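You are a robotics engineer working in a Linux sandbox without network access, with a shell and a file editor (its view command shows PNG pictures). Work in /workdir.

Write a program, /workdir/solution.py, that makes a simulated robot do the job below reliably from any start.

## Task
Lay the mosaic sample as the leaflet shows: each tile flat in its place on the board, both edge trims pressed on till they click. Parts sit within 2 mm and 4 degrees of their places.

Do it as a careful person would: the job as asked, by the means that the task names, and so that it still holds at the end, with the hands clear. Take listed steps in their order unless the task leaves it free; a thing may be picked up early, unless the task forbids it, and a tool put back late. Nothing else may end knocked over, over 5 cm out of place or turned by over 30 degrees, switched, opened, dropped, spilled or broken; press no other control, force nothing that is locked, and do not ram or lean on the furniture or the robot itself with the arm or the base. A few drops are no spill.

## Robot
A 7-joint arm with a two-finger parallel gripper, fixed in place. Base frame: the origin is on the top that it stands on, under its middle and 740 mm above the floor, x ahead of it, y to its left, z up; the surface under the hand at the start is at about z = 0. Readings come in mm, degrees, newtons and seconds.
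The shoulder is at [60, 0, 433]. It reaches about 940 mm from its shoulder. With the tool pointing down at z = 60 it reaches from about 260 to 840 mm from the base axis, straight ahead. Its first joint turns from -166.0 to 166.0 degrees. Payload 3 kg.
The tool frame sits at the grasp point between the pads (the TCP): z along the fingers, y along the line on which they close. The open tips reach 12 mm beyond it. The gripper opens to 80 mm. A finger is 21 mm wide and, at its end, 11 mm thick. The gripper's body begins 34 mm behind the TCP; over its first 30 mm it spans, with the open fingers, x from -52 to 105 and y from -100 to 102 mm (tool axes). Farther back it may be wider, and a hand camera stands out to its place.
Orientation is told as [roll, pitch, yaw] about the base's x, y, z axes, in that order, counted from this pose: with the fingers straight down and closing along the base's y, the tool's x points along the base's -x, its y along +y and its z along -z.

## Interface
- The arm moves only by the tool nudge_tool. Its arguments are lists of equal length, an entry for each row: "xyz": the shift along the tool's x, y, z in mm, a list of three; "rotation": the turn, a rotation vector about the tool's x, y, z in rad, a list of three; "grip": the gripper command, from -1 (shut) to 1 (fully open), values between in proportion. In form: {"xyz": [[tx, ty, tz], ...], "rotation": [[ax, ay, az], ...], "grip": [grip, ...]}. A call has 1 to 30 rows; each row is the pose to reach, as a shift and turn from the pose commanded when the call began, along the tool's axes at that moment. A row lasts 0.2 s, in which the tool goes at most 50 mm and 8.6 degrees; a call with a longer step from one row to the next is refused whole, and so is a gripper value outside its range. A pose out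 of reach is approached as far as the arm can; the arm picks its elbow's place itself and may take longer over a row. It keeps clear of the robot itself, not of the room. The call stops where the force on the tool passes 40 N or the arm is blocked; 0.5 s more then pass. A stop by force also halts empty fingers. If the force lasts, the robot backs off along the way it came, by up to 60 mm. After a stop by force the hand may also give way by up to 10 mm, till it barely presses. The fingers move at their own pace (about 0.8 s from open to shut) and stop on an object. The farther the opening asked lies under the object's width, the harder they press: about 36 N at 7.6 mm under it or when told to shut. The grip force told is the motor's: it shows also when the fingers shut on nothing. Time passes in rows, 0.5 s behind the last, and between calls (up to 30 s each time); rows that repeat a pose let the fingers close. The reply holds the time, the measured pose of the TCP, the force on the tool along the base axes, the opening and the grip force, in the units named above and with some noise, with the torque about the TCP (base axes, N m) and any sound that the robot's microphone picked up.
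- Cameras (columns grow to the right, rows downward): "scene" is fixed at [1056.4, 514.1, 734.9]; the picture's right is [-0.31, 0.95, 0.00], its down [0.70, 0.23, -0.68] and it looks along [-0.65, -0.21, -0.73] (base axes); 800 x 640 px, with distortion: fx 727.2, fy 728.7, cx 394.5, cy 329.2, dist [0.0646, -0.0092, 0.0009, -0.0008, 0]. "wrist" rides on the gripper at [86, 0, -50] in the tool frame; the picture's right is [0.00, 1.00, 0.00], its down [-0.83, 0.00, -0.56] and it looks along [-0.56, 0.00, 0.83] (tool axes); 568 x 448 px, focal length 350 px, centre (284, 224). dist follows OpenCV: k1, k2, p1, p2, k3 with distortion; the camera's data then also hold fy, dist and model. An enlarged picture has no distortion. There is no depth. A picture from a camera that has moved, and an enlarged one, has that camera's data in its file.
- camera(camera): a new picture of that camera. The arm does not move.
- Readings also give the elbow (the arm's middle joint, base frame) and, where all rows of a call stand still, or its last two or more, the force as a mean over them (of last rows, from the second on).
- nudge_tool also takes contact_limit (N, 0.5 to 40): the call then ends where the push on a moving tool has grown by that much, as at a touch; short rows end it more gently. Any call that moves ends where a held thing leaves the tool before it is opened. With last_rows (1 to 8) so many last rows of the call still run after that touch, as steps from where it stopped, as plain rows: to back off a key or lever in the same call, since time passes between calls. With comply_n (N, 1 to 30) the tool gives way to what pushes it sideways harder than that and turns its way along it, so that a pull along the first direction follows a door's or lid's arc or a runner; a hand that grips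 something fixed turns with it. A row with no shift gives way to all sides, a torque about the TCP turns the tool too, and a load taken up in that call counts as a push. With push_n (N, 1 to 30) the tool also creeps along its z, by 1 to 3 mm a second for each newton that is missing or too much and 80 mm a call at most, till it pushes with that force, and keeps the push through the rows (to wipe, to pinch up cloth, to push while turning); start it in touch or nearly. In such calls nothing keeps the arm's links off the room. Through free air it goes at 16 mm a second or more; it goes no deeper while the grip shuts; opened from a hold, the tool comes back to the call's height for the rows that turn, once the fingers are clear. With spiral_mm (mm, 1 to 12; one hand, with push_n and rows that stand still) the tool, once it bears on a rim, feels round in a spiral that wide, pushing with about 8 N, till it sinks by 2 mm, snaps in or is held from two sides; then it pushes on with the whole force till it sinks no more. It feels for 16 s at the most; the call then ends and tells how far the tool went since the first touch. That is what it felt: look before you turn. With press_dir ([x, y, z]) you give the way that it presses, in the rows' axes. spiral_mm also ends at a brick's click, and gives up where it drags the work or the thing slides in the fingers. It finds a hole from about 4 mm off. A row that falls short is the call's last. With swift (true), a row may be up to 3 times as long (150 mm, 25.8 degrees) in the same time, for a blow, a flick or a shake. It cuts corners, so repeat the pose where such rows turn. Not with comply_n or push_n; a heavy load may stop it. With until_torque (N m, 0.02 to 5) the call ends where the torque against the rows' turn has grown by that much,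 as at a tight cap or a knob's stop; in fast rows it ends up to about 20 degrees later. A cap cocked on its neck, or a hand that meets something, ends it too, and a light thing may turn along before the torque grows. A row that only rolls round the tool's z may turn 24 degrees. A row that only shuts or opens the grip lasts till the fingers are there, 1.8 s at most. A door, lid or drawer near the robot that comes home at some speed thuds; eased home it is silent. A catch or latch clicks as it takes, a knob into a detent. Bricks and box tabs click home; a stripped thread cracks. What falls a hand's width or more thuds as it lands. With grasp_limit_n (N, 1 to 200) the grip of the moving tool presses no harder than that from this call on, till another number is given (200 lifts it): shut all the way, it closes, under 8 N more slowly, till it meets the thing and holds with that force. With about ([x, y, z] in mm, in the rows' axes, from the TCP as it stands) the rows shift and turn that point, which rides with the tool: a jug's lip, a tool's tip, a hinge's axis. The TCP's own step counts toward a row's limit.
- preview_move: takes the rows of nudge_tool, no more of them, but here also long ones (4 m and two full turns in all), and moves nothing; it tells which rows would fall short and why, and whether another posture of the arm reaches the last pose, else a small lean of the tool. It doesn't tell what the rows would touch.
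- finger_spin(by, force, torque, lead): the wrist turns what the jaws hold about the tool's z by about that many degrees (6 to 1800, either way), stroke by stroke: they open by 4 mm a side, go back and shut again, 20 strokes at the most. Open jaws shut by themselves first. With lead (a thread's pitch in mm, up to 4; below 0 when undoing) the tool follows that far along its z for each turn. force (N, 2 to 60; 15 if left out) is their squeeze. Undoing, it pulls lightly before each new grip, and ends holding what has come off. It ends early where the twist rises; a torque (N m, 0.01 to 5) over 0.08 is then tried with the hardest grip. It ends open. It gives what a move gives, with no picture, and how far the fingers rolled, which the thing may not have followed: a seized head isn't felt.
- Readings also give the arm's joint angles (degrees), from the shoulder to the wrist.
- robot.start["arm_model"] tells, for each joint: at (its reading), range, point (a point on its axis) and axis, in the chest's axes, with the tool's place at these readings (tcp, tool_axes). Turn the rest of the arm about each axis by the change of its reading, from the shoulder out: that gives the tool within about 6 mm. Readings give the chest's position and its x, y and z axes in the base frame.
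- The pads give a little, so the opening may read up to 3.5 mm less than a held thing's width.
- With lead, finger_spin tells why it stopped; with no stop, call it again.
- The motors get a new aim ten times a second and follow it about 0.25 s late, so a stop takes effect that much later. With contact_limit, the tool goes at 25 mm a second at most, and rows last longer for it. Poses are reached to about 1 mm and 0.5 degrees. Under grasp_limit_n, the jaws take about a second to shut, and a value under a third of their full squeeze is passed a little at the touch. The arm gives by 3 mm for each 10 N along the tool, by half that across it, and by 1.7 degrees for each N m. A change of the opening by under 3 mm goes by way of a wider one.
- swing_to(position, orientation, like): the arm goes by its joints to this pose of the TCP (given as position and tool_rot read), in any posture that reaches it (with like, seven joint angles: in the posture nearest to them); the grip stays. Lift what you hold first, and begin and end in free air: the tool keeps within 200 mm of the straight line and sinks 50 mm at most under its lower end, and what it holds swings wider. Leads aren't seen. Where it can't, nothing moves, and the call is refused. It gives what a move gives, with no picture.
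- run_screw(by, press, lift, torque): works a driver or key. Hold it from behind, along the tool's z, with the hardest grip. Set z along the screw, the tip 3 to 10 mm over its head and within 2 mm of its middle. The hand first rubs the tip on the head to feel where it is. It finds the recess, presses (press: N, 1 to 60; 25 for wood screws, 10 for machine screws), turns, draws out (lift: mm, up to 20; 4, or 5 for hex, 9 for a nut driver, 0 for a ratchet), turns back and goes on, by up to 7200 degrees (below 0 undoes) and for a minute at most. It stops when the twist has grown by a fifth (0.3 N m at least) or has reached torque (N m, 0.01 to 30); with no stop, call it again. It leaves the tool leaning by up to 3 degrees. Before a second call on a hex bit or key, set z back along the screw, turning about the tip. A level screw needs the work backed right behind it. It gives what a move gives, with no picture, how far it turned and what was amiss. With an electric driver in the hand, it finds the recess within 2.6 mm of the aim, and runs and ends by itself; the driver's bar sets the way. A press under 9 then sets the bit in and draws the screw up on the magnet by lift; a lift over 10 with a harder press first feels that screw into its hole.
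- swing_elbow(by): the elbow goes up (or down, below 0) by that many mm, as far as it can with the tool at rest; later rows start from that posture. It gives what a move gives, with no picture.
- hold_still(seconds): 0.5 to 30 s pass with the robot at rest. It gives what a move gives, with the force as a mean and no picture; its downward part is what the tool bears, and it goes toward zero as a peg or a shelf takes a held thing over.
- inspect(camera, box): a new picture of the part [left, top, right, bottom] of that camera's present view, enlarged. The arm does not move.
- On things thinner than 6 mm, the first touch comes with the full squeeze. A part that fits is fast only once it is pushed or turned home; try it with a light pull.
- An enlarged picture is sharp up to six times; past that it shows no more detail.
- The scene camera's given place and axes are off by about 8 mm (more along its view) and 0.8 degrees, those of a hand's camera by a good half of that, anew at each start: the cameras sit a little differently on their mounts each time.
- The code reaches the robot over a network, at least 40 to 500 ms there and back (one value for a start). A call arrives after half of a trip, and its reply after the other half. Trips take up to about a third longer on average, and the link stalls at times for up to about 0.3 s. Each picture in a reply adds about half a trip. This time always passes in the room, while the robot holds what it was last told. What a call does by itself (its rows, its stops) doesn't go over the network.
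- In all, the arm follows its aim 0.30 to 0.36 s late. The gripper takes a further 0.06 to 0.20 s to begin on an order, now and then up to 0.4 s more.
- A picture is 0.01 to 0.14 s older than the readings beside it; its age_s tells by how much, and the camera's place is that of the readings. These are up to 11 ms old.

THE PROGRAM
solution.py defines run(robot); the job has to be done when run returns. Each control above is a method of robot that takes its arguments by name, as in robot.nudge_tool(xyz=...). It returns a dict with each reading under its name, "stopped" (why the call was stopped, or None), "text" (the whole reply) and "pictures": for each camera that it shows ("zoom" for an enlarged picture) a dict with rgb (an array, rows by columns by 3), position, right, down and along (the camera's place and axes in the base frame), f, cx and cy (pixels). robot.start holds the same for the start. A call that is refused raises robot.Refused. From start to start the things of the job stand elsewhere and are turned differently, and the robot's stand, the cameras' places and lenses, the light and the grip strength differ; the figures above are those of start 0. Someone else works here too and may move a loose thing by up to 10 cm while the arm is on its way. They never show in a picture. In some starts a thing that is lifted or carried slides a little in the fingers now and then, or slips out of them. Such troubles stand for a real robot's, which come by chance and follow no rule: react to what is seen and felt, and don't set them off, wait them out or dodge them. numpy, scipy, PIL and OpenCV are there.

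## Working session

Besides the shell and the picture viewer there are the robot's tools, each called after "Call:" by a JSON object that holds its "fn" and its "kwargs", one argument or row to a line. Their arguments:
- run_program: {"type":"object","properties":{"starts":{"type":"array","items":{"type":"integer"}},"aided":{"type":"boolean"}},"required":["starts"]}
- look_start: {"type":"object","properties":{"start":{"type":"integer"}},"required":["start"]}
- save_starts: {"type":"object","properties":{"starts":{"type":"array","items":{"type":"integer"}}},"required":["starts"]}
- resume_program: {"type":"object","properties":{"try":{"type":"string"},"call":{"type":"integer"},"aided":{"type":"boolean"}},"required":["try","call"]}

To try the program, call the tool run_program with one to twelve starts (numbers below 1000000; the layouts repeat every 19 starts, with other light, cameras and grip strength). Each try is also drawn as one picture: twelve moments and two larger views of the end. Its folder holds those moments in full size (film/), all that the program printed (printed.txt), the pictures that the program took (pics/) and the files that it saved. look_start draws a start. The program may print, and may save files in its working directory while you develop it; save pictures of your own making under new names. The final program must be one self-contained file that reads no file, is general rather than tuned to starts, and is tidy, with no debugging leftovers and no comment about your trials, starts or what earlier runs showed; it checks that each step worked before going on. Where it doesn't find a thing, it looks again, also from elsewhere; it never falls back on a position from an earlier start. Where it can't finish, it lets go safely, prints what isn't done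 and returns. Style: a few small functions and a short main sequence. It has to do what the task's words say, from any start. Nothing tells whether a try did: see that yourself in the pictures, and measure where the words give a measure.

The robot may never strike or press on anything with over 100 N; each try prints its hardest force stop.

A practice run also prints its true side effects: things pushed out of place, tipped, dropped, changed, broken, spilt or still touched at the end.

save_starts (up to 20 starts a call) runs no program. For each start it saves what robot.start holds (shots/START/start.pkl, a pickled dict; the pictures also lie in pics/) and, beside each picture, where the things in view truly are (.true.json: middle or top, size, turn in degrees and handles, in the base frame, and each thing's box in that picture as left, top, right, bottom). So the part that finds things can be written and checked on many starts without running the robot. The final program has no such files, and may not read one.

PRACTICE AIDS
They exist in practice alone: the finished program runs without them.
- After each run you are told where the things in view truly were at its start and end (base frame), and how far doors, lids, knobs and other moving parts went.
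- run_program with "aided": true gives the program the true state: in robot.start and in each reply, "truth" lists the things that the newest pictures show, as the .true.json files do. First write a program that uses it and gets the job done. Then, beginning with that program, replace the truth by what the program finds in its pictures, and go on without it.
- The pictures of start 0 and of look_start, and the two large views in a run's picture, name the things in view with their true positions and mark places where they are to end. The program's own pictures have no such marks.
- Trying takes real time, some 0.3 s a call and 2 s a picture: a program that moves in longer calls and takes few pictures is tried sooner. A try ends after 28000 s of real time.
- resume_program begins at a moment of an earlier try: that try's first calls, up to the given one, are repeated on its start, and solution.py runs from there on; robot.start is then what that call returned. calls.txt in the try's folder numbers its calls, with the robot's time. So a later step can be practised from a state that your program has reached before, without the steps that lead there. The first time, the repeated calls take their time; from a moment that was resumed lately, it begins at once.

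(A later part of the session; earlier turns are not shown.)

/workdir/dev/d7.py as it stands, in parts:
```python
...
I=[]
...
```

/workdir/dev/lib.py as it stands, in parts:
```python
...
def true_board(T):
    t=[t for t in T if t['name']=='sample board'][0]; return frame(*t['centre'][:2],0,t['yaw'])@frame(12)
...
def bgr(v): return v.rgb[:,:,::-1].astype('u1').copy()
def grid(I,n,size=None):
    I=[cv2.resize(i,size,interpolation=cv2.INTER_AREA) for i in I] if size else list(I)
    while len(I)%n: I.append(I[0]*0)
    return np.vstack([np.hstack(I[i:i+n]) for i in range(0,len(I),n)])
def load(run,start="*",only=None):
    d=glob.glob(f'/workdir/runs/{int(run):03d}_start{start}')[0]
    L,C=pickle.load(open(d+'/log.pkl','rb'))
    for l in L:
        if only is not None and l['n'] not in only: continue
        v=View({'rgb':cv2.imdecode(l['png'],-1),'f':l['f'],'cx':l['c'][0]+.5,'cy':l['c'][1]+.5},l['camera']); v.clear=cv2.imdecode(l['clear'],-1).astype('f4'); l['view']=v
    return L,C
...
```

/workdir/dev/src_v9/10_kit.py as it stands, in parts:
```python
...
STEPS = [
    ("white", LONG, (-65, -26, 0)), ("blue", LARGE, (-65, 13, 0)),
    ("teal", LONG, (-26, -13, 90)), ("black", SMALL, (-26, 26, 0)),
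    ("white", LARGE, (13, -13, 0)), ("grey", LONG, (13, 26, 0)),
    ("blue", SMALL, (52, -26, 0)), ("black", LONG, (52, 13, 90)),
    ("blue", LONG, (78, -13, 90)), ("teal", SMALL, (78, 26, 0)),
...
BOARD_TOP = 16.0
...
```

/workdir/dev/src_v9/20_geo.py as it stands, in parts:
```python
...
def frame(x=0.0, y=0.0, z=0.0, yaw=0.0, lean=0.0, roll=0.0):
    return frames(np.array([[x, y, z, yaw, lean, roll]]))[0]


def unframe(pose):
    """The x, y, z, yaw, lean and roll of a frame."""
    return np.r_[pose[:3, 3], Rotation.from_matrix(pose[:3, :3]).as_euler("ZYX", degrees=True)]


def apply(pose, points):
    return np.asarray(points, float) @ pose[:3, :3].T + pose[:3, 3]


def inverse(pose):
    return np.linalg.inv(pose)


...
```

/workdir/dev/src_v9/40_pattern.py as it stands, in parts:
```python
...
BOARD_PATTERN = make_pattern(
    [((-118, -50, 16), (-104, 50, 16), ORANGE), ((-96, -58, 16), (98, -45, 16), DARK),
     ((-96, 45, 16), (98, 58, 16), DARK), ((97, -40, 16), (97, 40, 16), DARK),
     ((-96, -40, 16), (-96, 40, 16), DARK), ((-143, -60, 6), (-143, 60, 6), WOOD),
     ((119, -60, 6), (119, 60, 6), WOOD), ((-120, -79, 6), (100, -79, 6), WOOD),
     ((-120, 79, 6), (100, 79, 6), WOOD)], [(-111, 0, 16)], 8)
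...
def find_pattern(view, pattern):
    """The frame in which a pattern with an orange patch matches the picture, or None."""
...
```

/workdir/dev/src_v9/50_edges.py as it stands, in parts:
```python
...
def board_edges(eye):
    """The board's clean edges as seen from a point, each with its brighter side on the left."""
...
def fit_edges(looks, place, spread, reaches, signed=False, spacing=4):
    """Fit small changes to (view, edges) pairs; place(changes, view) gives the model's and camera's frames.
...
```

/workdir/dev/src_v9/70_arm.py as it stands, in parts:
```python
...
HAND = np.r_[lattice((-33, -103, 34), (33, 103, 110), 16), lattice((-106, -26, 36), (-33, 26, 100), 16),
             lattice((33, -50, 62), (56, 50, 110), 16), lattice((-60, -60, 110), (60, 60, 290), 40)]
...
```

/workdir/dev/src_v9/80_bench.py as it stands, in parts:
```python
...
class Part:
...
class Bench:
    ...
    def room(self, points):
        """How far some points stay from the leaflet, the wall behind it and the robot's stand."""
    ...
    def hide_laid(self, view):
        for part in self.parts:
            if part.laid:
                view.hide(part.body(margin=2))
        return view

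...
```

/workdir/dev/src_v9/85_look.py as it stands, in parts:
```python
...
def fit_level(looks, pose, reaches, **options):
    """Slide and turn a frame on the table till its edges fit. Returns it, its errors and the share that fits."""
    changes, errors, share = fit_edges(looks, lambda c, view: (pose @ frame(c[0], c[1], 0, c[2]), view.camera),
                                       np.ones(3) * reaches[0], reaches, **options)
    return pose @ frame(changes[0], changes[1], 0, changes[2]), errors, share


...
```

```bash
cd /workdir/runs; for s in 16 35 54 73 92 111 130; do for d in *_start$s; do [ -f $d/trace.txt ] && (echo -n "$d "; grep -h "measure_board" $d/trace.txt | head -1| sed -E 's/ +/ /g' | cut -c1-150; echo); done; done | grep -v '^$'; cat /workdir/dev/show.py; cat /workdir/dev/lib.py | head -60; cat /workdir/dev/t10.py
```

```text
023_start35  34 49 measure_board 1 -> True ([ 2.96 -1.45 0.13 -2.68 0.94 9.55 -0.17 -0.13 0.07] 0.86 8 3) [4.8]
024_start35  34 49 measure_board 1 -> True ([ 2.97 -1.3 0.26 -3.05 0.93 9.54 -0.25 -0.04 0.07] 0.86 8 3) [5.0]
027_start54  27 41 measure_board 1 -> True ([-4.43 0.04 -0.45 -1.42 -0.98 -8.14 0.28 0.12 0.05] 0.91 6 1) 
033_start73  20 27 measure_board 1 -> True ([ 0.46 -1.65 0.51 -2.44 -1.88 6.25 -0.38 0.52 0.23] 0.90 5 1) 
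034_start73  20 27 measure_board 1 -> True ([ 0.86 -1.9 0.62 -2.7 -2.05 6.34 -0.49 0.6 0.16] 0.91 5 1) 
037_start92  27 38 measure_board 1 -> True ([ 1.1 3.75 -0.1 0.48 -4.68 4.4 0.08 0.1 0.04] 0.83 7 3) 
042_start111  29 50 measure_board 1 -> True ([-1.78 -3.69 0.34 0.36 2.01 -1.93 -0.11 0.14 -0.09] 0.94 7 1) 
045_start130  20 32 measure_board 1 -> True ([ 3.1 -1.26 1.29 -3.39 4.11 -3.95 -1.32 0.77 0.1 ] 0.88 5 1) 
from lib import *
import sys
sel=[int(a) for a in sys.argv[3:] if a.isdigit()]; L,C=load(sys.argv[1],sys.argv[2],sel)
if not sel: print([(l['n'],l['tag'].split('/')[-1][:9]) for l in L]); sys.exit()
I=[draw(l,'raw' not in sys.argv) for l in L if l['n'] in sel]
cv2.imwrite('../v/a.png',grid(I,3 if len(I)>4 else min(len(I),2),(568,448) if len(I)>1 else None))
import glob,pickle,json,os
_src=''.join(open(f).read() for f in sorted(glob.glob('/workdir/dev/src/*.py')))
exec(compile(_src,'/workdir/dev/all.py','exec')); open('/workdir/dev/all.py','w').write(_src)
np.set_printoptions(precision=2,suppress=True,linewidth=170)
def start_view(s,cam):
    p=dict(pickle.load(open(f'/workdir/shots/{s}/start.pkl','rb'))['pictures'][cam])
    if 'dist' in p:
        K=np.array([[p['f'],0,p['cx']],[0,p['fy'],p['cy']],[0,0,1]]); K2=K.copy(); K2[1,1]=p['f']
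        p['rgb']=cv2.undistort(p['rgb'],K,np.array(p['dist']),None,K2)
    return View(p,camera_frame(p))
def truth(s):
    T=json.load(open(f'/workdir/shots/{s}/pics/000_scene.true.json'))['things']
    return T+[t for t in json.load(open(f'/workdir/shots/{s}/pics/000_wrist.true.json'))['things'] if t['name']=='leaflet' and not any(q['name']=='leaflet' for q in T)]
def true_board(T):
    t=[t for t in T if t['name']=='sample board'][0]; return frame(*t['centre'][:2],0,t['yaw'])@frame(12)
def true_leaflet(T):
    t=[t for t in T if t['name']=='leaflet']
    return frame(*t[0]['centre'][:2],0,t[0]['yaw'])@frame(0,-96) if t else None
def bgr(v): return v.rgb[:,:,::-1].astype('u1').copy()
def grid(I,n,size=None):
    I=[cv2.resize(i,size,interpolation=cv2.INTER_AREA) for i in I] if size else list(I)
    while len(I)%n: I.append(I[0]*0)
    return np.vstack([np.hstack(I[i:i+n]) for i in range(0,len(I),n)])
def load(run,start="*",only=None):
    d=glob.glob(f'/workdir/runs/{int(run):03d}_start{start}')[0]
    L,C=pickle.load(open(d+'/log.pkl','rb'))
    for l in L:
        if only is not None and l['n'] not in only: continue
        v=View({'rgb':cv2.imdecode(l['png'],-1),'f':l['f'],'cx':l['c'][0]+.5,'cy':l['c'][1]+.5},l['camera']); v.clear=cv2.imdecode(l['clear'],-1).astype('f4'); l['view']=v
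    return L,C
def wire(im,v,pose,size,col,camera=None):
    lo,hi=bounds(size)
    for z in (hi[2],):
        cv2.polylines(im,[(v.project(apply(pose,rectangle(lo,hi,z)),camera)*16).clip(-1e6,1e6).astype(np.int32)],True,col,1,cv2.LINE_AA,4)
def draw(l,mask=True):
    v=l['view']; im=bgr(v)
    if mask: im[v.clear==0]=im[v.clear==0]*.6+(40,0,40)
    for size,pose,tint,score in l['sightings']:
        wire(im,v,pose,size,(0,0,255)); u=v.project(pose[:3,3]); cv2.putText(im,'%.2f'%score,(int(u[0])+8,int(u[1])-8),0,.45,(0,0,255),1)
    cv2.putText(im,f"{l['n']} {l['tag']}",(5,18),0,.55,(255,255,0),2); return im
from lib import *
from t6 import true_parts
import time,sys
ORDER=[1,0,3,2,5,4,7,6,9,8,10,11]
class Fake:
    def __init__(s,k): s.start=pickle.load(open(f'/workdir/shots/{k}/start.pkl','rb'))
def fake_bench(s):
    b=Bench(Fake(s)); T=truth(s); b.board=true_board(T); b.leaflet=true_leaflet(T)
    if b.leaflet is None:
        v=start_view(s,'scene'); b.leaflet=b.board@inverse(find_pattern(v,BOARD_PATTERN))@find_pattern(v,LEAFLET_PATTERN)
    P=true_parts(T); assert len(P)==12,(s,len(P))
    for p,k in zip(b.parts,ORDER): assert P[k][0]==p.size; p.pose=P[k][1]
    tiles = [part.body(margin=10) for part in b.parts if part.size != TRIM]
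    b.table = np.concatenate([*tiles, b.board_points(), b.leaflet_points(), [(0, 0, 0)]])
    return b
if __name__=='__main__':
  for s in map(int,sys.argv[1:]) if sys.argv[1:] else range(19):
    b=fake_bench(s)
    for i,p in enumerate(b.parts):
        g=grasps(b,p,p.pose)
        if not g:
            t=time.time(); sh=list(itertools.islice(shifts(b,p),16)); res='NONE'
            for k,start in enumerate(itertools.islice(pressing_spots(b,p),30)):
                slide=next((path for path in (line(start,start+x,5) for x in sh) if all(fits(b,p,q) for q in path[::-3])),None)
                if slide is not None: res='k%d at %s rel %.0f lean %.0f shift %s'%(k,apply(inverse(p.pose),start[:3])[:2].round(),start[3]-azimuth(start),start[4],(slide[-1]-start)[:2].round()); break
            print(s,i,p,p.pose[:2,3].round(),'r%.0f'%radius(p.pose[:3,3]),'shifts',len(sh),res,'%.1fs'%(time.time()-t))
        p.laid=True; p.pose=b.board@p.place
```

```bash
cd /workdir/dev; python3 - <<'E'
import pickle,numpy as np
np.set_printoptions(precision=1,suppress=True,linewidth=200)
L,C=pickle.load(open('/workdir/runs/045_start130/log.pkl','rb'))
from scipy.spatial.transform import Rotation
def un(p): return np.r_[p[:3,3],Rotation.from_matrix(p[:3,:3]).as_euler('ZYX',degrees=True)]
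for l in L[:30]:
    print(l['n'],l['tag'],l['cam'],un(l['hand']), None if l['board'] is None else un(l['board']).round(2))
print([ (t['name'],t.get('middle'),t.get('turn')) for t in L[0]['truth']][:3] if L[0]['truth'] else None)
E
```

```text
2 find_fixtures scene [ 422.6 -136.4  340.     0.     0.     0. ] None
6 measure_board wrist [365.  -27.4  85.7 -95.3   0.1   0. ] [352.7 -27.    0.  179.7   0.    0. ]
9 measure_board wrist [364.5 -28.   84.5  -5.1   0.    0.1] [352.7 -27.    0.  179.7   0.    0. ]
12 measure_board wrist [365.3 -27.7  85.4  84.9  -0.2   0. ] [352.7 -27.    0.  179.7   0.    0. ]
15 measure_board wrist [364.3 -28.3  85.3 174.8  -0.1   0. ] [352.7 -27.    0.  179.7   0.    0. ]
20 measure_board wrist [414.7 -30.3 201.5 174.7   0.   -0.1] [352.7 -27.    0.  179.7   0.    0. ]
26 measure_leaflet wrist [377.9 163.1 319.8  95.5   0.    0. ] [ 366.9  -20.7    0.  -179.8    0.     0. ]
30 correct_scene_camera scene [ 422.8 -136.   339.4   -0.1    0.1   -0.1] [ 366.9  -20.7    0.  -179.8    0.     0. ]
31  scene [ 422.8 -136.   339.4   -0.1    0.1   -0.1] [ 366.9  -20.7    0.  -179.8    0.     0. ]
37 survey wrist [464.9  24.  300.7 160.3   0.    0.1] [ 366.9  -20.7    0.  -179.8    0.     0. ]
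38 survey scene [464.9  24.  300.7 160.3   0.    0.1] [ 366.9  -20.7    0.  -179.8    0.     0. ]
41 keep_record wrist [436.2 -39.8 199.8 160.3   0.    0.1] [ 366.9  -20.7    0.  -179.8    0.     0. ]
48 sight wrist [222.9 -19.7  89.8 160.   -0.1   0.3] [ 366.9  -20.7    0.  -179.8    0.     0. ]
68 sight wrist [ 221.6  -13.7   89.8 -179.3   -0.2    0.4] [ 366.9  -20.7    0.  -179.8    0.     0. ]
71 sight wrist [ 209.2  -49.3  128.7 -179.4   -0.2    0.3] [ 366.9  -20.7    0.  -179.8    0.     0. ]
78 free_up/take_rake/sight wrist [ 463.9  108.4  169.7 -176.6   -0.1    0.2] [ 366.9  -20.7    0.  -179.8    0.     0. ]
109 sight wrist [221.9  -2.4  89.4 174.    0.1   0.1] [ 366.9  -20.7    0.  -179.8    0.     0. ]
150 sight wrist [ 524.1   96.7   90.7 -165.9    0.     0. ] [ 366.9  -20.7    0.  -179.8    0.     0. ]
158 pick/measure_hold wrist [ 523.2   97.1   15.5 -179.6   -0.3   -0.1] [ 366.9  -20.7    0.  -179.8    0.     0. ]
163 place/carry/board_in_place wrist [432.3   5.7  57.5   0.1   0.1   0.1] [ 366.9  -20.7    0.  -179.8    0.     0. ]
166 place/carry/board_in_place/measure_board wrist [378.6 -22.   84.8 -94.    0.2  -0.1] [ 366.9  -20.7    0.  -179.8    0.     0. ]
169 place/carry/board_in_place/measure_board wrist [379.  -21.1  85.8  -4.2   0.3   0. ] [ 366.9  -20.7    0.  -179.8    0.     0. ]
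175 place/carry/board_in_place/measure_board wrist [386.6 -70.1 198.   98.1   0.3   0.1] [ 366.9  -20.7    0.  -179.8    0.     0. ]
178 place/carry/board_in_place/measure_board wrist [379.3 -21.5  87.2  86.2  -0.3  -0.2] [ 366.9  -20.7    0.  -179.8    0.     0. ]
181 place/carry/board_in_place/measure_board wrist [379.4 -20.7  84.  175.8   0.   -0.4] [ 366.9  -20.7    0.  -179.8    0.     0. ]
186 place/carry/board_in_place/measure_board wrist [428.5 -22.5 198.1 176.2   0.1   0.1] [ 366.9  -20.7    0.  -179.8    0.     0. ]
191 place/carry/board_in_place/keep_record wrist [439.1 -25.5 199.7 176.3   0.1   0.1] [367.  -20.9   0.  179.9   0.    0. ]
195 place/carry/board_in_place wrist [432.6   4.8  57.9   0.1  -0.1   0.1] [367.  -20.9   0.  179.9   0.    0. ]
198 place/carry/board_in_place/measure_board wrist [379.1 -21.7  85.9 -93.7   0.   -0.1] [367.  -20.9   0.  179.9   0.    0. ]
201 place/carry/board_in_place/measure_board wrist [379.  -21.4  85.2  -3.8   0.1   0. ] [367.  -20.9   0.  179.9   0.    0. ]
[('sample board', None, None), ('large mosaic tile', None, None), ('long mosaic tile', None, None)]
```

```bash
cd /workdir/dev; cat > m1.py <<'E'
from lib import *
import sys
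run,st=sys.argv[1:3]
L,C=load(run,st)
T=L[0]['truth']; tb=true_board(T); print('true',unframe(tb))
ls=[l for l in L if l['tag']=='measure_board']
views=[l['view'] for l in ls]
after=L[L.index(ls[-1])+1]
b=after['board']; err=after['err']; print('fit',unframe(b),unframe(err))
def fit(views,board,spread=1):
    ch,e,share=fit_edges([(v,board_edges) for v in views],lambda c,v:(board@frame(c[0],c[1],0,c[2]),v.camera@frame(*c[3:])),np.r_[20,20,5,np.repeat([5,.6],3)*spread],(12,8,4,2,1.2,1.2),signed=True)
    return ch,e,share
ch,e,share=fit(views,b); print(ch,e,share, unframe(b@frame(ch[0],ch[1],0,ch[2])))
M,miss=fit_edges.dbg; I=[];k=0
for v,(pts,found,across,n) in zip(views,M):
    im=bgr(v); im=cv2.resize(im,None,fx=1,fy=1)
    for p,m in zip(found,miss[k:k+len(found)]):
        cv2.circle(im,tuple(p.round().astype(int)),2,(0,255,0) if abs(m)<.6 else ((0,0,255) if m>0 else (255,0,0)),-1)
    print(len(found),n,(abs(miss[k:k+len(found)])<.6).sum())
    k+=len(found); I.append(im)
cv2.imwrite('../v/a.png',grid(I,3))
E
python3 m1.py 45 130
```

```text
true [367.   -20.79   0.   179.     0.     0.  ]
fit [ 366.89  -20.69    0.   -179.8     0.      0.  ] [-3.39  4.11 -3.95 -1.32  0.77  0.1 ]
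[ 0.   -0.    0.02 -3.41  4.11 -3.95 -1.33  0.77  0.1 ] [0.02 0.02 0.07 0.08 0.04 0.03 0.06 0.03 0.01] 0.8794694348327566 [ 366.89  -20.69    0.   -179.78    0.      0.  ]
342 342 337
353 360 291
356 357 320
310 313 254
352 362 323
```

View /workdir/v/a.png

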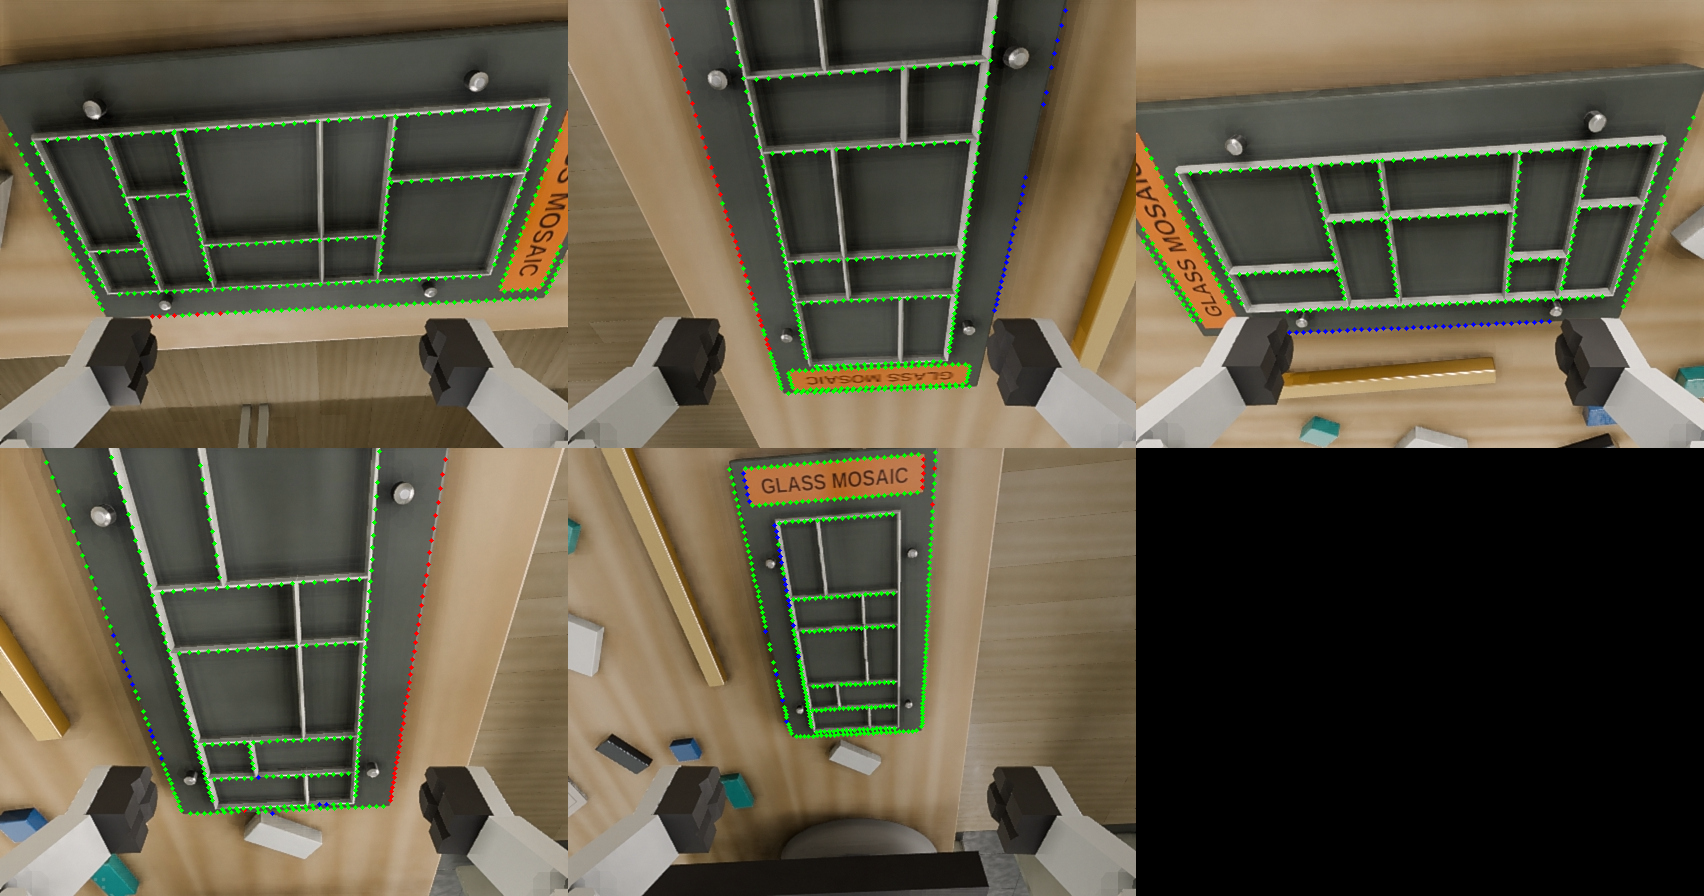

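```bash
cd /workdir/dev; cat > m2.py <<'E'
from lib import *
import sys
from multiprocessing import Pool
def one(d):
    run,st=d.split('/')[-1].split('_start')
    try: L,C=load(run,st,set(range(45)))
    except Exception as e: return None
    T=L[0]['truth']; tb=true_board(T)
    ls=[l for l in L if l['tag']=='measure_board' and 'view' in l]
    views=[l['view'] for l in ls]
    after=L[L.index(ls[-1])+1]; b=after['board']
    out='%s L%2d n%d yaw %6.1f'%(st,int(st)%19,len(views),unframe(tb)[3])
    def inner(eye): return [e for e in board_edges(eye) if max(abs(e[0][1]),abs(e[1][1]))<58]
    def grid_only(eye): return [e for e in board_edges(eye) if max(abs(e[0][1]),abs(e[1][1]))<50]
    for edges in (board_edges,inner):
        ch,e,share=fit_edges([(v,edges) for v in views],lambda c,v:(b@frame(c[0],c[1],0,c[2]),v.camera@frame(*c[3:])),np.r_[20,20,5,np.repeat([5,.6],3)],(12,8,4,2,1.2,1.2) if edges is board_edges else (4,2,1.2,1.2),signed=True) if edges is board_edges else fit_edges([(v,edges) for v in views],lambda c,v:(b@frame(c[0],c[1],0,c[2]),v.camera@E@frame(*c[3:])),np.r_[20,20,5,np.repeat([5,.6],3)],(2,1.2,1.2),signed=True)
        if edges is board_edges: E=frame(*ch[3:])
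        else: E2=E@frame(*ch[3:]); b2=b@frame(ch[0],ch[1],0,ch[2])
        err=unframe(inverse(tb)@b@frame(ch[0],ch[1],0,ch[2]))[[0,1,3]]
        out+=' | %s %.2f'%(err.round(2),share)
    # offsets of outer long edges
    for side in (-1,1):
        def outer(eye): return [e for e in board_edges(eye) if min(side*e[0][1],side*e[1][1])>58]
        ch,e,share=fit_edges([(v,outer) for v in views],lambda c,v:(b2@frame(0,c[0]),v.camera@E2),np.r_[20.],(2,1.2,1.2),signed=True)
        out+=' side%d %.2f'%(side,ch[0])
    return out
ds=sorted(glob.glob('/workdir/runs/04[245]_start*'))+glob.glob('/workdir/runs/037_start92')+glob.glob('/workdir/runs/034_start73')
with Pool(4) as p:
    for o in sorted([o for o in p.map(one,ds) if o],key=lambda o:o.split(' L')[1]): print(o)
E
nproc; time python3 m2.py
```

```text
2
114 L 0 n8 yaw -134.0 | [-0.32  0.12 -0.22] 0.89 | [-0.37  0.27 -0.1 ] 1.00 side-1 -0.98 side1 -0.97
133 L 0 n8 yaw -134.0 | [-0.54  0.11 -0.  ] 0.85 | [-0.5   0.31  0.14] 1.00 side-1 -1.03 side1 -1.45
115 L 1 n8 yaw   -3.0 | [ 0.29 -0.03  0.17] 0.99 | [0.27 0.01 0.19] 1.00 side-1 -0.17 side1 -0.06
134 L 1 n8 yaw   -3.0 | [ 0.3  -0.23  0.25] 0.98 | [ 0.28 -0.17  0.26] 0.99 side-1 -0.07 side1 -0.38
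116 L 2 n8 yaw    3.0 | [ 0.07 -0.56  0.11] 0.99 | [ 0.04 -0.44  0.12] 1.00 side-1 -0.53 side1 -0.26
135 L 2 n8 yaw    3.0 | [-0.07 -0.79  0.21] 0.98 | [-0.1  -0.68  0.33] 0.99 side-1 -0.11 side1 -0.43
136 L 3 n8 yaw   45.0 | [-0.23  0.08  0.07] 0.97 | [-0.23  0.07 -0.02] 0.99 side-1 0.04 side1 -0.20
117 L 3 n8 yaw   45.0 | [-0.37  0.01 -0.13] 0.98 | [-0.37  0.2  -0.06] 0.99 side-1 -0.43 side1 -0.46
137 L 4 n8 yaw -101.0 | [0.   0.02 0.36] 0.98 | [0.05 0.19 0.32] 1.00 side-1 -0.83 side1 -0.48
138 L 5 n7 yaw    0.0 | [ 0.18 -0.01 -0.17] 0.97 | [ 0.16  0.05 -0.15] 1.00 side-1 -0.19 side1 -0.39
120 L 6 n8 yaw  180.0 | [ 0.53 -0.37 -0.57] 0.98 | [ 0.56 -0.36 -0.63] 0.99 side-1 0.02 side1 -0.51
121 L 7 n8 yaw   40.0 | [-0.12 -0.42 -0.26] 1.00 | [-0.13 -0.25 -0.27] 1.00 side-1 -0.46 side1 -0.33
123 L 9 n8 yaw   43.0 | [ 0.25 -0.14 -0.08] 0.98 | [ 0.27 -0.   -0.11] 0.99 side-1 -0.61 side1 -0.34
124 L10 n8 yaw   45.0 | [-0.11 -0.55  0.06] 1.00 | [-0.14 -0.49  0.04] 1.00 side-1 -0.16 side1 -0.26
125 L11 n8 yaw    9.0 | [ 0.21 -0.88 -0.47] 0.97 | [ 0.18 -0.79 -0.48] 0.99 side-1 -0.26 side1 -0.38
144 L11 n8 yaw    9.0 | [ 0.54 -0.05 -0.26] 0.97 | [ 0.44  0.01 -0.12] 0.99 side-1 -0.14 side1 -0.50
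126 L12 n8 yaw  -10.0 | [ 0.14  0.15 -0.14] 0.97 | [ 0.11  0.21 -0.11] 1.00 side-1 -0.14 side1 -0.20
127 L13 n8 yaw   -1.0 | [ 0.23  0.42 -0.33] 0.96 | [ 0.22  0.53 -0.31] 1.00 side-1 -0.77 side1 -0.79
128 L14 n8 yaw  -42.0 | [ 0.09 -0.54 -0.39] 0.99 | [ 0.09 -0.43 -0.4 ] 1.00 side-1 -0.11 side1 -0.64
129 L15 n8 yaw -177.0 | [ 0.51  0.06 -0.03] 0.99 | [ 0.52  0.13 -0.08] 0.99 side-1 -0.18 side1 -0.37
110 L15 n8 yaw -177.0 | [ 0.65 -0.08 -0.23] 0.98 | [ 0.57  0.07 -0.21] 0.99 side-1 -0.40 side1 -0.44
130 L16 n5 yaw  179.0 | [ 0.12 -0.1   1.22] 0.88 | [0.01 0.08 0.15] 0.99 side-1 -0.98 side1 -1.11
73 L16 n5 yaw  179.0 | [ 0.59 -0.11  0.42] 0.91 | [ 0.36  0.06 -0.04] 0.99 side-1 -0.98 side1 -0.78
92 L16 n7 yaw  179.0 | [ 0.15 -0.27 -0.12] 0.83 | [ 0.16 -0.19 -0.12] 1.00 side-1 -1.23 side1 -1.14
111 L16 n7 yaw  179.0 | [ 0.18  0.28 -0.12] 0.94 | [ 0.2   0.37 -0.23] 0.99 side-1 -0.84 side1 -0.60
131 L17 n8 yaw    4.0 | [ 0.04 -0.76 -0.65] 0.99 | [ 0.01 -0.65 -0.66] 1.00 side-1 -0.56 side1 -0.32
112 L17 n8 yaw    4.0 | [ 0.61 -0.74 -0.2 ] 0.98 | [ 0.58 -0.62 -0.21] 0.99 side-1 -0.27 side1 -0.62
132 L18 n8 yaw    0.0 | [ 0.18 -0.25  0.1 ] 0.97 | [ 0.17 -0.12  0.13] 0.99 side-1 -0.46 side1 -0.46
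real	0m48.699s
user	1m35.445s
sys	0m0.748s
```

```bash
cd /workdir/dev; cat > m3.py <<'E'
from lib import *
import sys
from multiprocessing import Pool
def inner(eye): return [e for e in board_edges(eye) if not (min(abs(e[0][1]),abs(e[1][1]))>58 and e[0][1]*e[1][1]>0)]
class B(Bench):
    def __init__(s): s.parts=[Part(c,z,frame(x,y,BOARD_TOP+z[2],yaw)) for c,z,(x,y,yaw) in STEPS]
def one(d):
    run,st=d.split('/')[-1].split('_start')
    try: L,C=load(run,st)
    except Exception as e: return None
    T=L[0]['truth']; tb=true_board(T)
    ls=[l for l in L if l['tag']=='measure_board' and 'view' in l]
    views=[l['view'] for l in ls]; b=ls[0]['board']
    rough=[find_pattern(v,BOARD_PATTERN) for v in views if v.camera[2,3]>200]
    rough=[unframe(inverse(b)@p) for p in rough if p is not None]
    b=b@frame(*np.median(rough,0))
    out='%s L%2d n%d'%(st,int(st)%19,len(views))
    ch,e,share=fit_edges([(v,inner) for v in views],lambda c,v:(b@frame(c[0],c[1],0,c[2]),v.camera@frame(*c[3:])),np.r_[20,20,5,np.repeat([5,.6],3)],(12,8,4,2,1.2,1.2),signed=True)
    nb=b@frame(ch[0],ch[1],0,ch[2]); E=frame(*ch[3:])
    out+=' | %s %.2f |'%(unframe(inverse(tb)@nb)[[0,1,3]].round(2),share)
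    bench=B()
    for l in L:
        if l['tag'].endswith('board_in_place'):
            v=l['view']; v.camera=v.camera@inverse(l['err'])@E
            for p,(pose,laid) in zip(bench.parts,l['parts']): p.laid=laid; p.pose=nb@p.place
            looks=[(bench.hide_laid(copy.deepcopy(v)),inner),(v,bench.laid_edges)]
            pose,errors,share=fit_level(looks,nb,(4,2,1.2),signed=True)
            m=abs(unframe(inverse(nb)@pose)[[0,1,3]])
            out+=' %.1f/%.1f'%(m[:2].max(),m[2])+('(%.2f)'%share if share<.75 else '')+('e%.1f'%errors.max() if errors.max()>.25 else '')
    return out
ds=sorted(glob.glob('/workdir/runs/04[245]_start*'))+glob.glob('/workdir/runs/037_start92')+glob.glob('/workdir/runs/034_start73')
with Pool(2) as p:
    for o in sorted([o for o in p.map(one,ds,1) if o],key=lambda o:o.split(' L')[1]): print(o)
E
time python3 m3.py
```

```text
Shell command timed out.
Tool interaction exceeded 880.0 seconds.
```

```bash

```

```text
(no output)
```

```bash
pkill -f m3.py; free -m; cd /workdir/dev; python3 - <<'E'
s=open('m3.py').read()
s=s.replace("try: L,C=load(run,st)\n","try:\n        L0,_=pickle.load(open(d+'/log.pkl','rb')); keep={l['n'] for l in L0 if l['tag']=='measure_board' or l['tag'].endswith('board_in_place')}; del L0\n        L,C=load(run,st,keep)\n")
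s=s[:s.index("with Pool(2)")]+"for d in ds:\n    o=one(d)\n    if o: print(o,flush=True)\n"
open('m3.py','w').write(s)
E
timeout 400 python3 m3.py
```

```text
               total        used        free      shared  buff/cache   available
Mem:            3987         272        3809          13          56        3714
Swap:              0           0           0
110 L15 n8 | [ 0.62  0.08 -0.15] 0.99 | 0.4/0.0 0.3/0.1 0.1/0.1 0.4/0.1 0.2/0.0 0.4/0.1 0.1/0.0 0.2/0.1 0.4/0.1 0.3/0.1 0.3/0.1 0.2/0.1 0.1/0.0 0.2/0.0 0.3/0.0 0.0/0.0(0.00)e4.0
111 L16 n7 | [ 0.2   0.37 -0.21] 0.99 | 0.3/0.1 0.3/0.0 0.1/0.0 0.3/0.1 0.2/0.1 0.1/0.1 0.0/0.1 0.0/0.1 0.1/0.0 0.5/0.1 0.1/0.0 0.2/0.0 0.1/0.1 0.2/0.1
112 L17 n8 | [ 0.62 -0.61 -0.21] 0.99 | 0.7/0.0 0.3/0.0 0.4/0.3 0.1/0.2 0.2/0.0 1.1/0.5 0.4/0.2 0.6/0.3
114 L 0 n8 | [-0.36  0.27 -0.14] 1.00 | 0.0/0.0 0.1/0.1 0.1/0.0 0.2/0.1 0.2/0.1 0.1/0.0 0.2/0.1 0.3/0.0 0.1/0.0 0.1/0.3 0.2/0.1
115 L 1 n8 | [0.29 0.   0.16] 1.00 | 0.4/0.0 0.4/0.1 0.3/0.1 0.2/0.1 0.4/0.1 0.2/0.2 0.3/0.2 0.1/0.1 0.6/0.2
116 L 2 n8 | [ 0.07 -0.43  0.06] 1.00 | 0.6/0.0 0.2/0.1 0.1/0.1 0.4/0.1 0.6/0.1 0.3/0.0 0.6/0.1 0.5/0.1 0.4/0.0 0.5/0.1 0.4/0.1 0.4/0.1 0.2/0.2 0.3/0.3 0.3/0.2 0.7/0.2 0.2/0.3 0.2/0.4 0.2/0.3 0.1/0.2 0.7/0.1 0.2/0.1
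117 L 3 n8 | [-0.37  0.18 -0.08] 0.99 | 0.2/0.0 0.1/0.1 0.4/0.1 0.3/0.0 0.1/0.0 0.1/0.0 0.2/0.0 0.2/0.1 0.2/0.1 0.3/0.1 0.5/0.2
120 L 6 n8 | [ 0.55 -0.35 -0.61] 0.99 | 0.2/0.0 0.1/0.0 0.1/0.0 0.3/0.0 0.2/0.2 0.1/0.1 0.6/0.1 0.5/0.1 0.6/0.1 0.5/0.1 0.2/0.1 0.5/0.3 0.2/0.1
121 L 7 n8 | [-0.11 -0.26 -0.3 ] 1.00 | 0.1/0.0 0.4/0.0 0.3/0.0 0.2/0.1 0.4/0.0 0.6/0.1 0.2/0.2 0.4/0.3 0.2/0.2 0.2/0.3 0.3/0.4 0.5/0.2 0.3/0.1
123 L 9 n8 | [ 0.25 -0.01 -0.13] 0.99 | 0.2/0.0 0.1/0.2 0.1/0.1 0.2/0.1 0.3/0.0 0.4/0.0 0.1/0.2 0.3/0.1 0.1/0.1 0.2/0.0 0.2/0.3 0.3/0.2 0.5/0.2
124 L10 n8 | [-0.11 -0.48  0.04] 1.00 | 0.3/0.0 0.4/0.0 0.0/0.0 0.1/0.0 0.3/0.2 0.2/0.1 0.4/0.0 0.5/0.2 0.2/0.1 0.3/0.1 0.2/0.1 0.3/0.3 0.1/0.1
125 L11 n8 | [ 0.21 -0.79 -0.49] 0.99 | 0.2/0.0 0.3/0.0 0.2/0.0 0.3/0.0 0.4/0.1 0.2/0.1 0.3/0.0 0.1/0.1 0.1/0.1 0.6/0.3 0.3/0.2 0.2/0.2 0.3/0.1
126 L12 n8 | [ 0.13  0.2  -0.13] 1.00 | 0.2/0.0 0.1/0.0 0.1/0.0 0.1/0.1 0.1/0.4 0.4/0.4 0.3/0.1 0.3/0.1 0.3/0.0 0.5/0.0 0.0/0.4 0.2/0.2 0.3/0.3
127 L13 n8 | [ 0.24  0.52 -0.33] 0.99 | 0.3/0.0 0.2/0.1 0.3/0.0 0.4/0.1 0.6/0.2 0.5/0.2 0.6/0.1 0.3/0.0 0.2/0.2 0.5/0.1 0.4/0.1 0.4/0.1 0.2/0.1
128 L14 n8 | [ 0.09 -0.44 -0.39] 0.99 | 0.0/0.0 0.1/0.0 0.2/0.0 0.1/0.0 0.2/0.2 0.2/0.1 0.1/0.0 0.5/0.3 0.3/0.1 0.4/0.1 0.2/0.4 0.2/0.0 0.3/0.1
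129 L15 n8 | [ 0.53  0.13 -0.05] 0.99 | 0.3/0.0 0.4/0.1 0.2/0.0 0.3/0.1 0.1/0.1 0.1/0.2 0.2/0.1 0.4/0.2 0.3/0.2 0.7/0.3 0.2/0.2 0.1/0.2 0.2/0.2
130 L16 n5 | [-0.01  0.08  0.1 ] 0.99 | 0.3/0.0 0.2/0.1 0.3/0.0 0.0/0.1 0.5/0.1 0.1/0.1 0.2/0.1 0.3/0.1 0.3/0.1 0.7/0.1 0.8/0.1
131 L17 n8 | [ 0.04 -0.65 -0.67] 1.00 | 0.7/0.1 0.3/0.1 0.1/0.1 0.3/0.2 0.2/0.1 0.6/0.1 0.6/0.2 0.8/0.1 0.7/0.3 0.9/0.2 0.2/0.0 0.1/0.0 0.4/0.2
132 L18 n8 | [ 0.19 -0.11  0.12] 0.99 | 0.2/0.0 0.2/0.1 0.5/0.0 0.1/0.0 0.4/0.1 0.4/0.1 0.2/0.1 0.0/0.0 0.2/0.0 0.3/0.1 0.1/0.0 0.3/0.1 0.4/0.1
133 L 0 n8 | [-0.53  0.29  0.08] 1.00 | 0.2/0.1 0.0/0.1 0.1/0.0 0.2/0.1 0.2/0.1 0.3/0.1 0.5/0.1 0.6/0.2 0.8/0.3 0.3/0.0 0.1/0.3 0.3/0.0 0.2/0.1
134 L 1 n8 | [ 0.3  -0.19  0.21] 0.99 | 0.2/0.0 0.2/0.0 0.4/0.0 0.3/0.0 0.0/0.1 0.1/0.2 0.2/0.1 0.2/0.1 0.1/0.2 0.6/0.4 0.5/0.0 0.1/0.2 0.3/0.2
135 L 2 n8 | [-0.1  -0.69  0.31] 0.99 | 0.4/0.1 0.5/0.0 0.1/0.0 0.1/0.1 0.1/0.0 0.1/0.1 0.2/0.0 0.4/0.0 0.2/0.1 0.6/0.2 0.4/0.2 0.3/0.1 0.4/0.2
136 L 3 n8 | [-0.27  0.05 -0.04] 1.00 | 0.4/0.0 0.1/0.1 0.2/0.0 0.1/0.1 0.3/0.0 0.5/0.1 0.5/0.0 0.2/0.0 0.7/0.2 0.4/0.2 0.3/0.1 0.4/0.1 0.4/0.2
137 L 4 n8 | [0.02 0.18 0.31] 1.00 | 0.2/0.0 0.3/0.0 0.1/0.1 0.4/0.1 0.4/0.1 0.5/0.2 0.2/0.1 0.2/0.0 0.3/0.0 0.6/0.2 0.1/0.2 0.4/0.3 0.2/0.1
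138 L 5 n7 | [ 0.2   0.05 -0.16] 1.00 | 0.3/0.0 0.2/0.1 0.2/0.1 0.0/0.1 0.2/0.4 0.3/0.2 0.2/0.1 0.2/0.3 0.4/0.0 0.4/0.5 0.4/0.4 0.3/0.2 0.4/0.2
144 L11 n8 | [ 0.5   0.01 -0.19] 0.98 | 0.4/0.1 0.6/0.1 0.3/0.0 0.2/0.0 0.1/0.3 0.2/0.3 0.2/0.0 0.4/0.0 0.1/0.0 0.8/0.2 0.4/0.1 0.4/0.2 0.2/0.1
92 L16 n7 | [ 0.15 -0.2  -0.16] 1.00 | 0.3/0.0 0.6/0.0 0.5/0.0 0.2/0.0 0.3/0.0 0.2/0.0 0.6/0.0 0.0/0.1 0.3/0.1 0.3/0.1 0.3/0.3 0.1/0.1 0.3/0.0
73 L16 n5 | [ 0.4   0.06 -0.04] 0.99 | 0.1/0.0
```

```bash
cd /workdir/dev; head -24 /workdir/runs/045_start137/trace.txt | sed -E 's/ +/ /g' | cut -c1-200; cat /workdir/runs/045_start137/calls.txt | sed -n 30,50p | cut -c1-220; python3 - <<'E'
from lib import *
L,C=load(45,137,set())
print(unframe(L[12]['leaflet']),unframe(L[12]['board']))
for n,tag,r in C:
    if 25<n<56: print(n,tag,r['position'],r['tool_rot'],r['joint angles'],r['contact_force'])
E
```

```text
 2 1 find_fixtures -> None 
 31 37 measure_board 1 -> True ([ 2.19 -0.31 -0.33 1.02 -1.84 -0.66 -0.05 -0.19 0.22] 0.98 8 4) 
 36 46 measure_leaflet -> True 
 38 46 STOP go the arm was blocked (forearm on somethin (394.20 114.60 338.50) (0.10 0.20 -0.30) 80.00
 45 64 STOP go the arm was blocked (forearm on somethin (389.50 133.20 339.40) (-0.20 0.60 -0.10) 80.00
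 45 65 go [384.5 143.5 340. 0. 0. ] -> False 
 46 65 correct_scene_camera -> None ([ 4.88 0.71 1.81 0.04 1. -0.07] (True True)) 
 47 65 noted 12 missing ()
 50 73 ===== 0 white long tile [ 100.1 -243.1 10. 108. 0. 0. ]
 57 85 sight white long tile -> True (1.00 True [ 0.75 -0.35 -0.69] [ 104.3 -239.8 10. 106.1 0. 0. ]) 
 73 105 measure_hold -> True (-1.65 0.56) 
 74 106 pick white long tile G[ 104.3 -239.8 15.5 106.1 0. ] o37 -> True 
 81 117 board_in_place -> True ([0.32 0.02 0.11] [0.05 0.07 0.06] 1.00) 
 107 150 press_home white long tile -> True (-0.30) 
 110 153 ===== 1 blue large tile [ 787.1 -363.1 10. 81. 0. 0. ]
 113 156 sight blue large tile -> True (1.00 True [-0.26 -0.63 0.78] [ 785.7 -360.5 10. 83.3 0. 0. ]) 
 120 173 pick blue large tile G[ 785.7 -360.5 17.4 173.3 20. ] o63.00000000000001 -> False 
 125 182 set_down -> None 
 128 184 sight blue large tile -> True (1.00 True [-0.31 -0.59 0.63] [ 685.5 -319.1 10. 83.2 0. 0. ]) 
 145 207 measure_hold -> True (-0.94 0.49) 
 146 209 pick blue large tile G[ 685.5 -319.1 15.5 83.2 0. ] o63 -> True 
 149 211 board_in_place -> True ([0.48 0.32 0.33] [0.07 0.06 0.08] 0.97) 
 177 249 press_home blue large tile -> True (0.00) 
 180 252 ===== 2 teal long tile [ 298.1 -381.1 10. 21. 0. 0. ]
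30 37.2 s swing_to
31 37.3 s inspect
32 38.4 s preview_move
33 42.8 s nudge_tool
34 43.8 s swing_elbow
35 45.5 s swing_to
36 45.6 s inspect
37 46.0 s preview_move
38 50.9 s nudge_tool
39 51.1 s preview_move
40 56.3 s nudge_tool
41 57.4 s nudge_tool
42 58.8 s swing_to
43 58.9 s preview_move
44 64.1 s nudge_tool
45 65.1 s nudge_tool
46 65.2 s inspect
47 66.1 s inspect
48 67.5 s preview_move
49 72.6 s nudge_tool
50 72.7 s inspect
[457.61 -10.69   0.    -2.13   0.     0.  ] [ 515.73 -302.78    0.   -100.64    0.      0.  ]
28 measure_board/go [550.3, -299.5, 199.5] [0.3, -0.2, 148.8] [-59.3, 28.4, 27.4, 121.1, -22.7, 35.6, -164.7] [-1.1, 0.8, 0.8]
30 SWING [549.8, -299.3, 200.0] [-0.2, 0.1, 148.8] [-47.5, 26.0, 15.7, 121.9, -12.0, 33.5, -172.1] [0.1, -0.1, 1.3]
33 measure_leaflet/go [443.0, -152.2, 319.9] [0.1, 10.3, 88.6] [-43.6, -15.8, 25.3, 154.0, -5.1, 37.5, -103.6] [0.3, 0.0, -0.3]
35 SWING [443.7, -152.2, 320.1] [0.1, -0.1, 88.7] [-23.1, -13.1, 1.5, 151.5, 0.6, 41.7, -110.8] [-0.1, 0.1, 0.0]
38 go [394.2, 114.6, 338.5] [-0.3, 0.0, -0.5] [-12.4, -31.3, 33.7, 159.8, 22.0, 49.2, 3.0] [0.1, 0.2, -0.3]
40 go [405.5, -205.6, 89.8] [0.0, 0.0, -50.3] [-36.6, 27.1, 1.9, 150.3, -17.7, 2.8, 33.1] [0.2, 0.3, 0.8]
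41 go [405.5, -205.6, 90.1] [0.0, -0.1, -50.3] [-36.4, 27.0, 1.8, 150.4, -17.7, 2.7, 33.2] [-0.4, 0.9, 0.0]
42 SWING [403.1, -206.5, 90.0] [0.1, -0.1, -50.3] [-31.7, 26.8, 0.2, 151.2, -1.8, 2.0, 20.7] [1.1, 1.1, 0.0]
44 go [395.6, 120.5, 339.2] [-0.2, 0.1, -0.4] [1.1, -27.5, 20.0, 159.7, 12.2, 47.3, 11.1] [0.3, 0.0, -0.9]
45 go [389.5, 133.2, 339.4] [-0.1, 0.2, -0.7] [2.3, -27.9, 21.1, 159.8, 13.2, 47.4, 12.7] [-0.2, 0.6, -0.1]
49 keep_record/go [459.2, -291.8, 202.0] [-0.1, 0.1, -0.6] [-24.8, 15.4, -10.6, 138.4, 5.9, 26.5, -39.7] [1.0, -0.4, 0.4]
52 sight/go [126.0, -393.9, 89.9] [0.2, 0.1, 108.0] [-78.4, 26.8, -0.8, 151.3, 5.4, 1.8, -192.5] [-0.4, 0.2, -0.2]
53 SWING [125.3, -394.3, 89.8] [0.2, 0.1, 108.0] [-80.1, 26.9, -0.4, 151.3, -0.4, 1.8, -188.1] [-1.3, 0.4, 0.4]
54 SWING [95.5, -217.8, 90.3] [0.3, 0.2, 107.9] [-93.9, 25.5, 0.9, 155.1, -147.5, 1.1, -53.4] [-0.8, 0.7, 0.1]
```

```bash
cd /workdir/dev; awk '$1>=575 && $1<=625' /workdir/runs/045_start137/trace.txt | sed -E 's/ +/ /g' | cut -c1-200; python3 - <<'E'
from lib import *
L,C=load(45,137,set())
lf=L[12]['leaflet']
for l in L:
    if 570<l['n']<625:
        t=[t for t in l['truth'] if t['name']=='leaflet']; print(l['n'],l['tag'],t and (t[0]['centre'],t[0]['yaw']), [(t['centre'],t['yaw']) for t in l['truth'] if 'trim' in t['name']])
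class B(Bench):
    def __init__(s): s.leaflet=lf
b=B()
for n,tag,r in C:
    if 590<n<608:
        h=frame(*r['position'],r['tool_rot'][2],r['tool_rot'][1],r['tool_rot'][0])
        print(n,tag,r['position'],r['tool_rot'],r['joint angles'],r['contact_force'],'room %.1f'%b.room(apply(h,HAND)), apply(inverse(lf),r['position']).round())
E
```

```text
 589 809 press_home gold edge trim -> True (0.10 0.10 0.20) 
 592 812 ===== 11 gold edge trim [629. -96.9 11. 21.9 0. 0. ]
 595 815 sight gold edge trim -> True (1.06 True None [ 629.3 -96.9 11. -158. 0. 0. ]) 
 595 815 swap_trims gold edge trim -> False 
 601 827 shove gold edge trim <generator object pushes at 0x7fd6b3b247c0> -> True 
 604 831 sight gold edge trim -> True (1.19 True None [ 604.2 -108.3 11. -157.5 0. 0. ]) 
 614 845 measure_hold -> True (0.66 0.45) 
 615 846 pick gold edge trim G[ 591.2 -113.7 18. 22.5 0. ] o28 -> True 
 618 851 board_in_place -> True ([0.3 0.56 0.32] [0.09 0.06 0.07] 1.00) 
 623 859 thread_on [ 565.06 -297.43 58. -100.64 0. ] -> None ((0 0) 37.90) 
573 place/held ([462.0, 83.0, 133.0], -2.0) [([630.0, -97.0, 6.0], -158.0), ([470.0, -293.0, 27.0], -101.0)]
592 keep_record ([462.0, 83.0, 133.0], -2.0) [([630.0, -97.0, 6.0], -158.0), ([469.0, -294.0, 22.0], -101.0)]
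595 sight ([462.0, 83.0, 133.0], -2.0) [([630.0, -97.0, 6.0], -158.0), ([469.0, -294.0, 22.0], -101.0)]
604 sight ([463.0, 86.0, 133.0], -1.0) [([605.0, -108.0, 6.0], -158.0), ([469.0, -294.0, 22.0], -101.0)]
614 pick/measure_hold ([463.0, 86.0, 133.0], -1.0) [([604.0, -107.0, 6.0], -158.0), ([469.0, -294.0, 22.0], -101.0)]
618 place/carry/board_in_place ([463.0, 86.0, 133.0], -1.0) [([562.0, -311.0, 45.0], 79.0), ([469.0, -294.0, 22.0], -101.0)]
624 place/held ([463.0, 86.0, 133.0], -1.0) [([563.0, -312.0, 25.0], 79.0), ([469.0, -294.0, 22.0], -101.0)]
591 keep_record/go [506.8, -350.3, 200.2] [0.0, -0.2, 79.4] [-30.8, 24.4, -7.1, 123.4, 5.8, 32.6, -121.6] [0.1, 0.5, -0.5] room 347.2 [  62. -338.  200.]
594 sight/go [619.4, -140.6, 174.2] [0.0, -0.2, 79.4] [-10.4, 28.7, -3.5, 121.0, 3.7, 30.3, -96.2] [-0.1, 0.1, -0.2] room 161.0 [ 167. -124.  174.]
597 shove/go [727.0, -53.9, 38.6] [0.0, 0.0, 112.3] [-6.9, 57.9, 2.4, 90.9, -3.9, 31.2, -114.6] [0.4, 0.7, -0.1] room 30.1 [271. -33.  39.]
598 shove [727.0, -53.9, 38.4] [0.0, 0.0, 112.3] [-6.9, 57.9, 2.4, 90.9, -3.9, 31.2, -114.6] [-0.2, 0.0, 1.2] room 30.0 [271. -33.  38.]
599 shove [726.9, -56.1, 16.9] [0.0, 0.0, 112.3] [-7.1, 61.1, 2.4, 88.7, -4.1, 30.3, -114.7] [0.4, -0.2, 0.1] room 27.1 [271. -35.  17.]
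600 shove [700.0, -67.7, 16.4] [0.0, 0.0, 112.3] [-8.6, 57.9, 2.4, 95.9, -4.6, 26.3, -115.5] [-0.2, 0.2, 0.3] room 26.7 [244. -48.  16.]
601 shove [700.2, -68.0, 60.3] [0.0, 0.0, 112.3] [-9.1, 51.7, 3.0, 99.6, -4.8, 28.8, -115.4] [0.0, 0.2, 0.6] room 39.9 [245. -48.  60.]
603 sight/go [558.0, -126.0, 171.2] [0.1, -0.2, 22.0] [1.3, 22.6, -13.9, 133.9, 13.4, 24.5, -45.9] [-0.1, 1.1, 1.0] room 96.1 [ 105. -111.  171.]
606 go [591.3, -113.8, 43.9] [0.2, -0.1, 22.8] [-2.0, 44.8, -7.4, 120.6, 20.3, 15.8, -49.7] [0.4, -0.1, 0.0] room 24.7 [137. -98.  44.]
607 pick [591.3, -113.7, 43.8] [0.2, -0.1, 22.8] [-2.0, 44.8, -7.4, 120.6, 20.3, 15.7, -49.7] [0.1, -0.7, 0.1] room 24.6 [137. -98.  44.]
```

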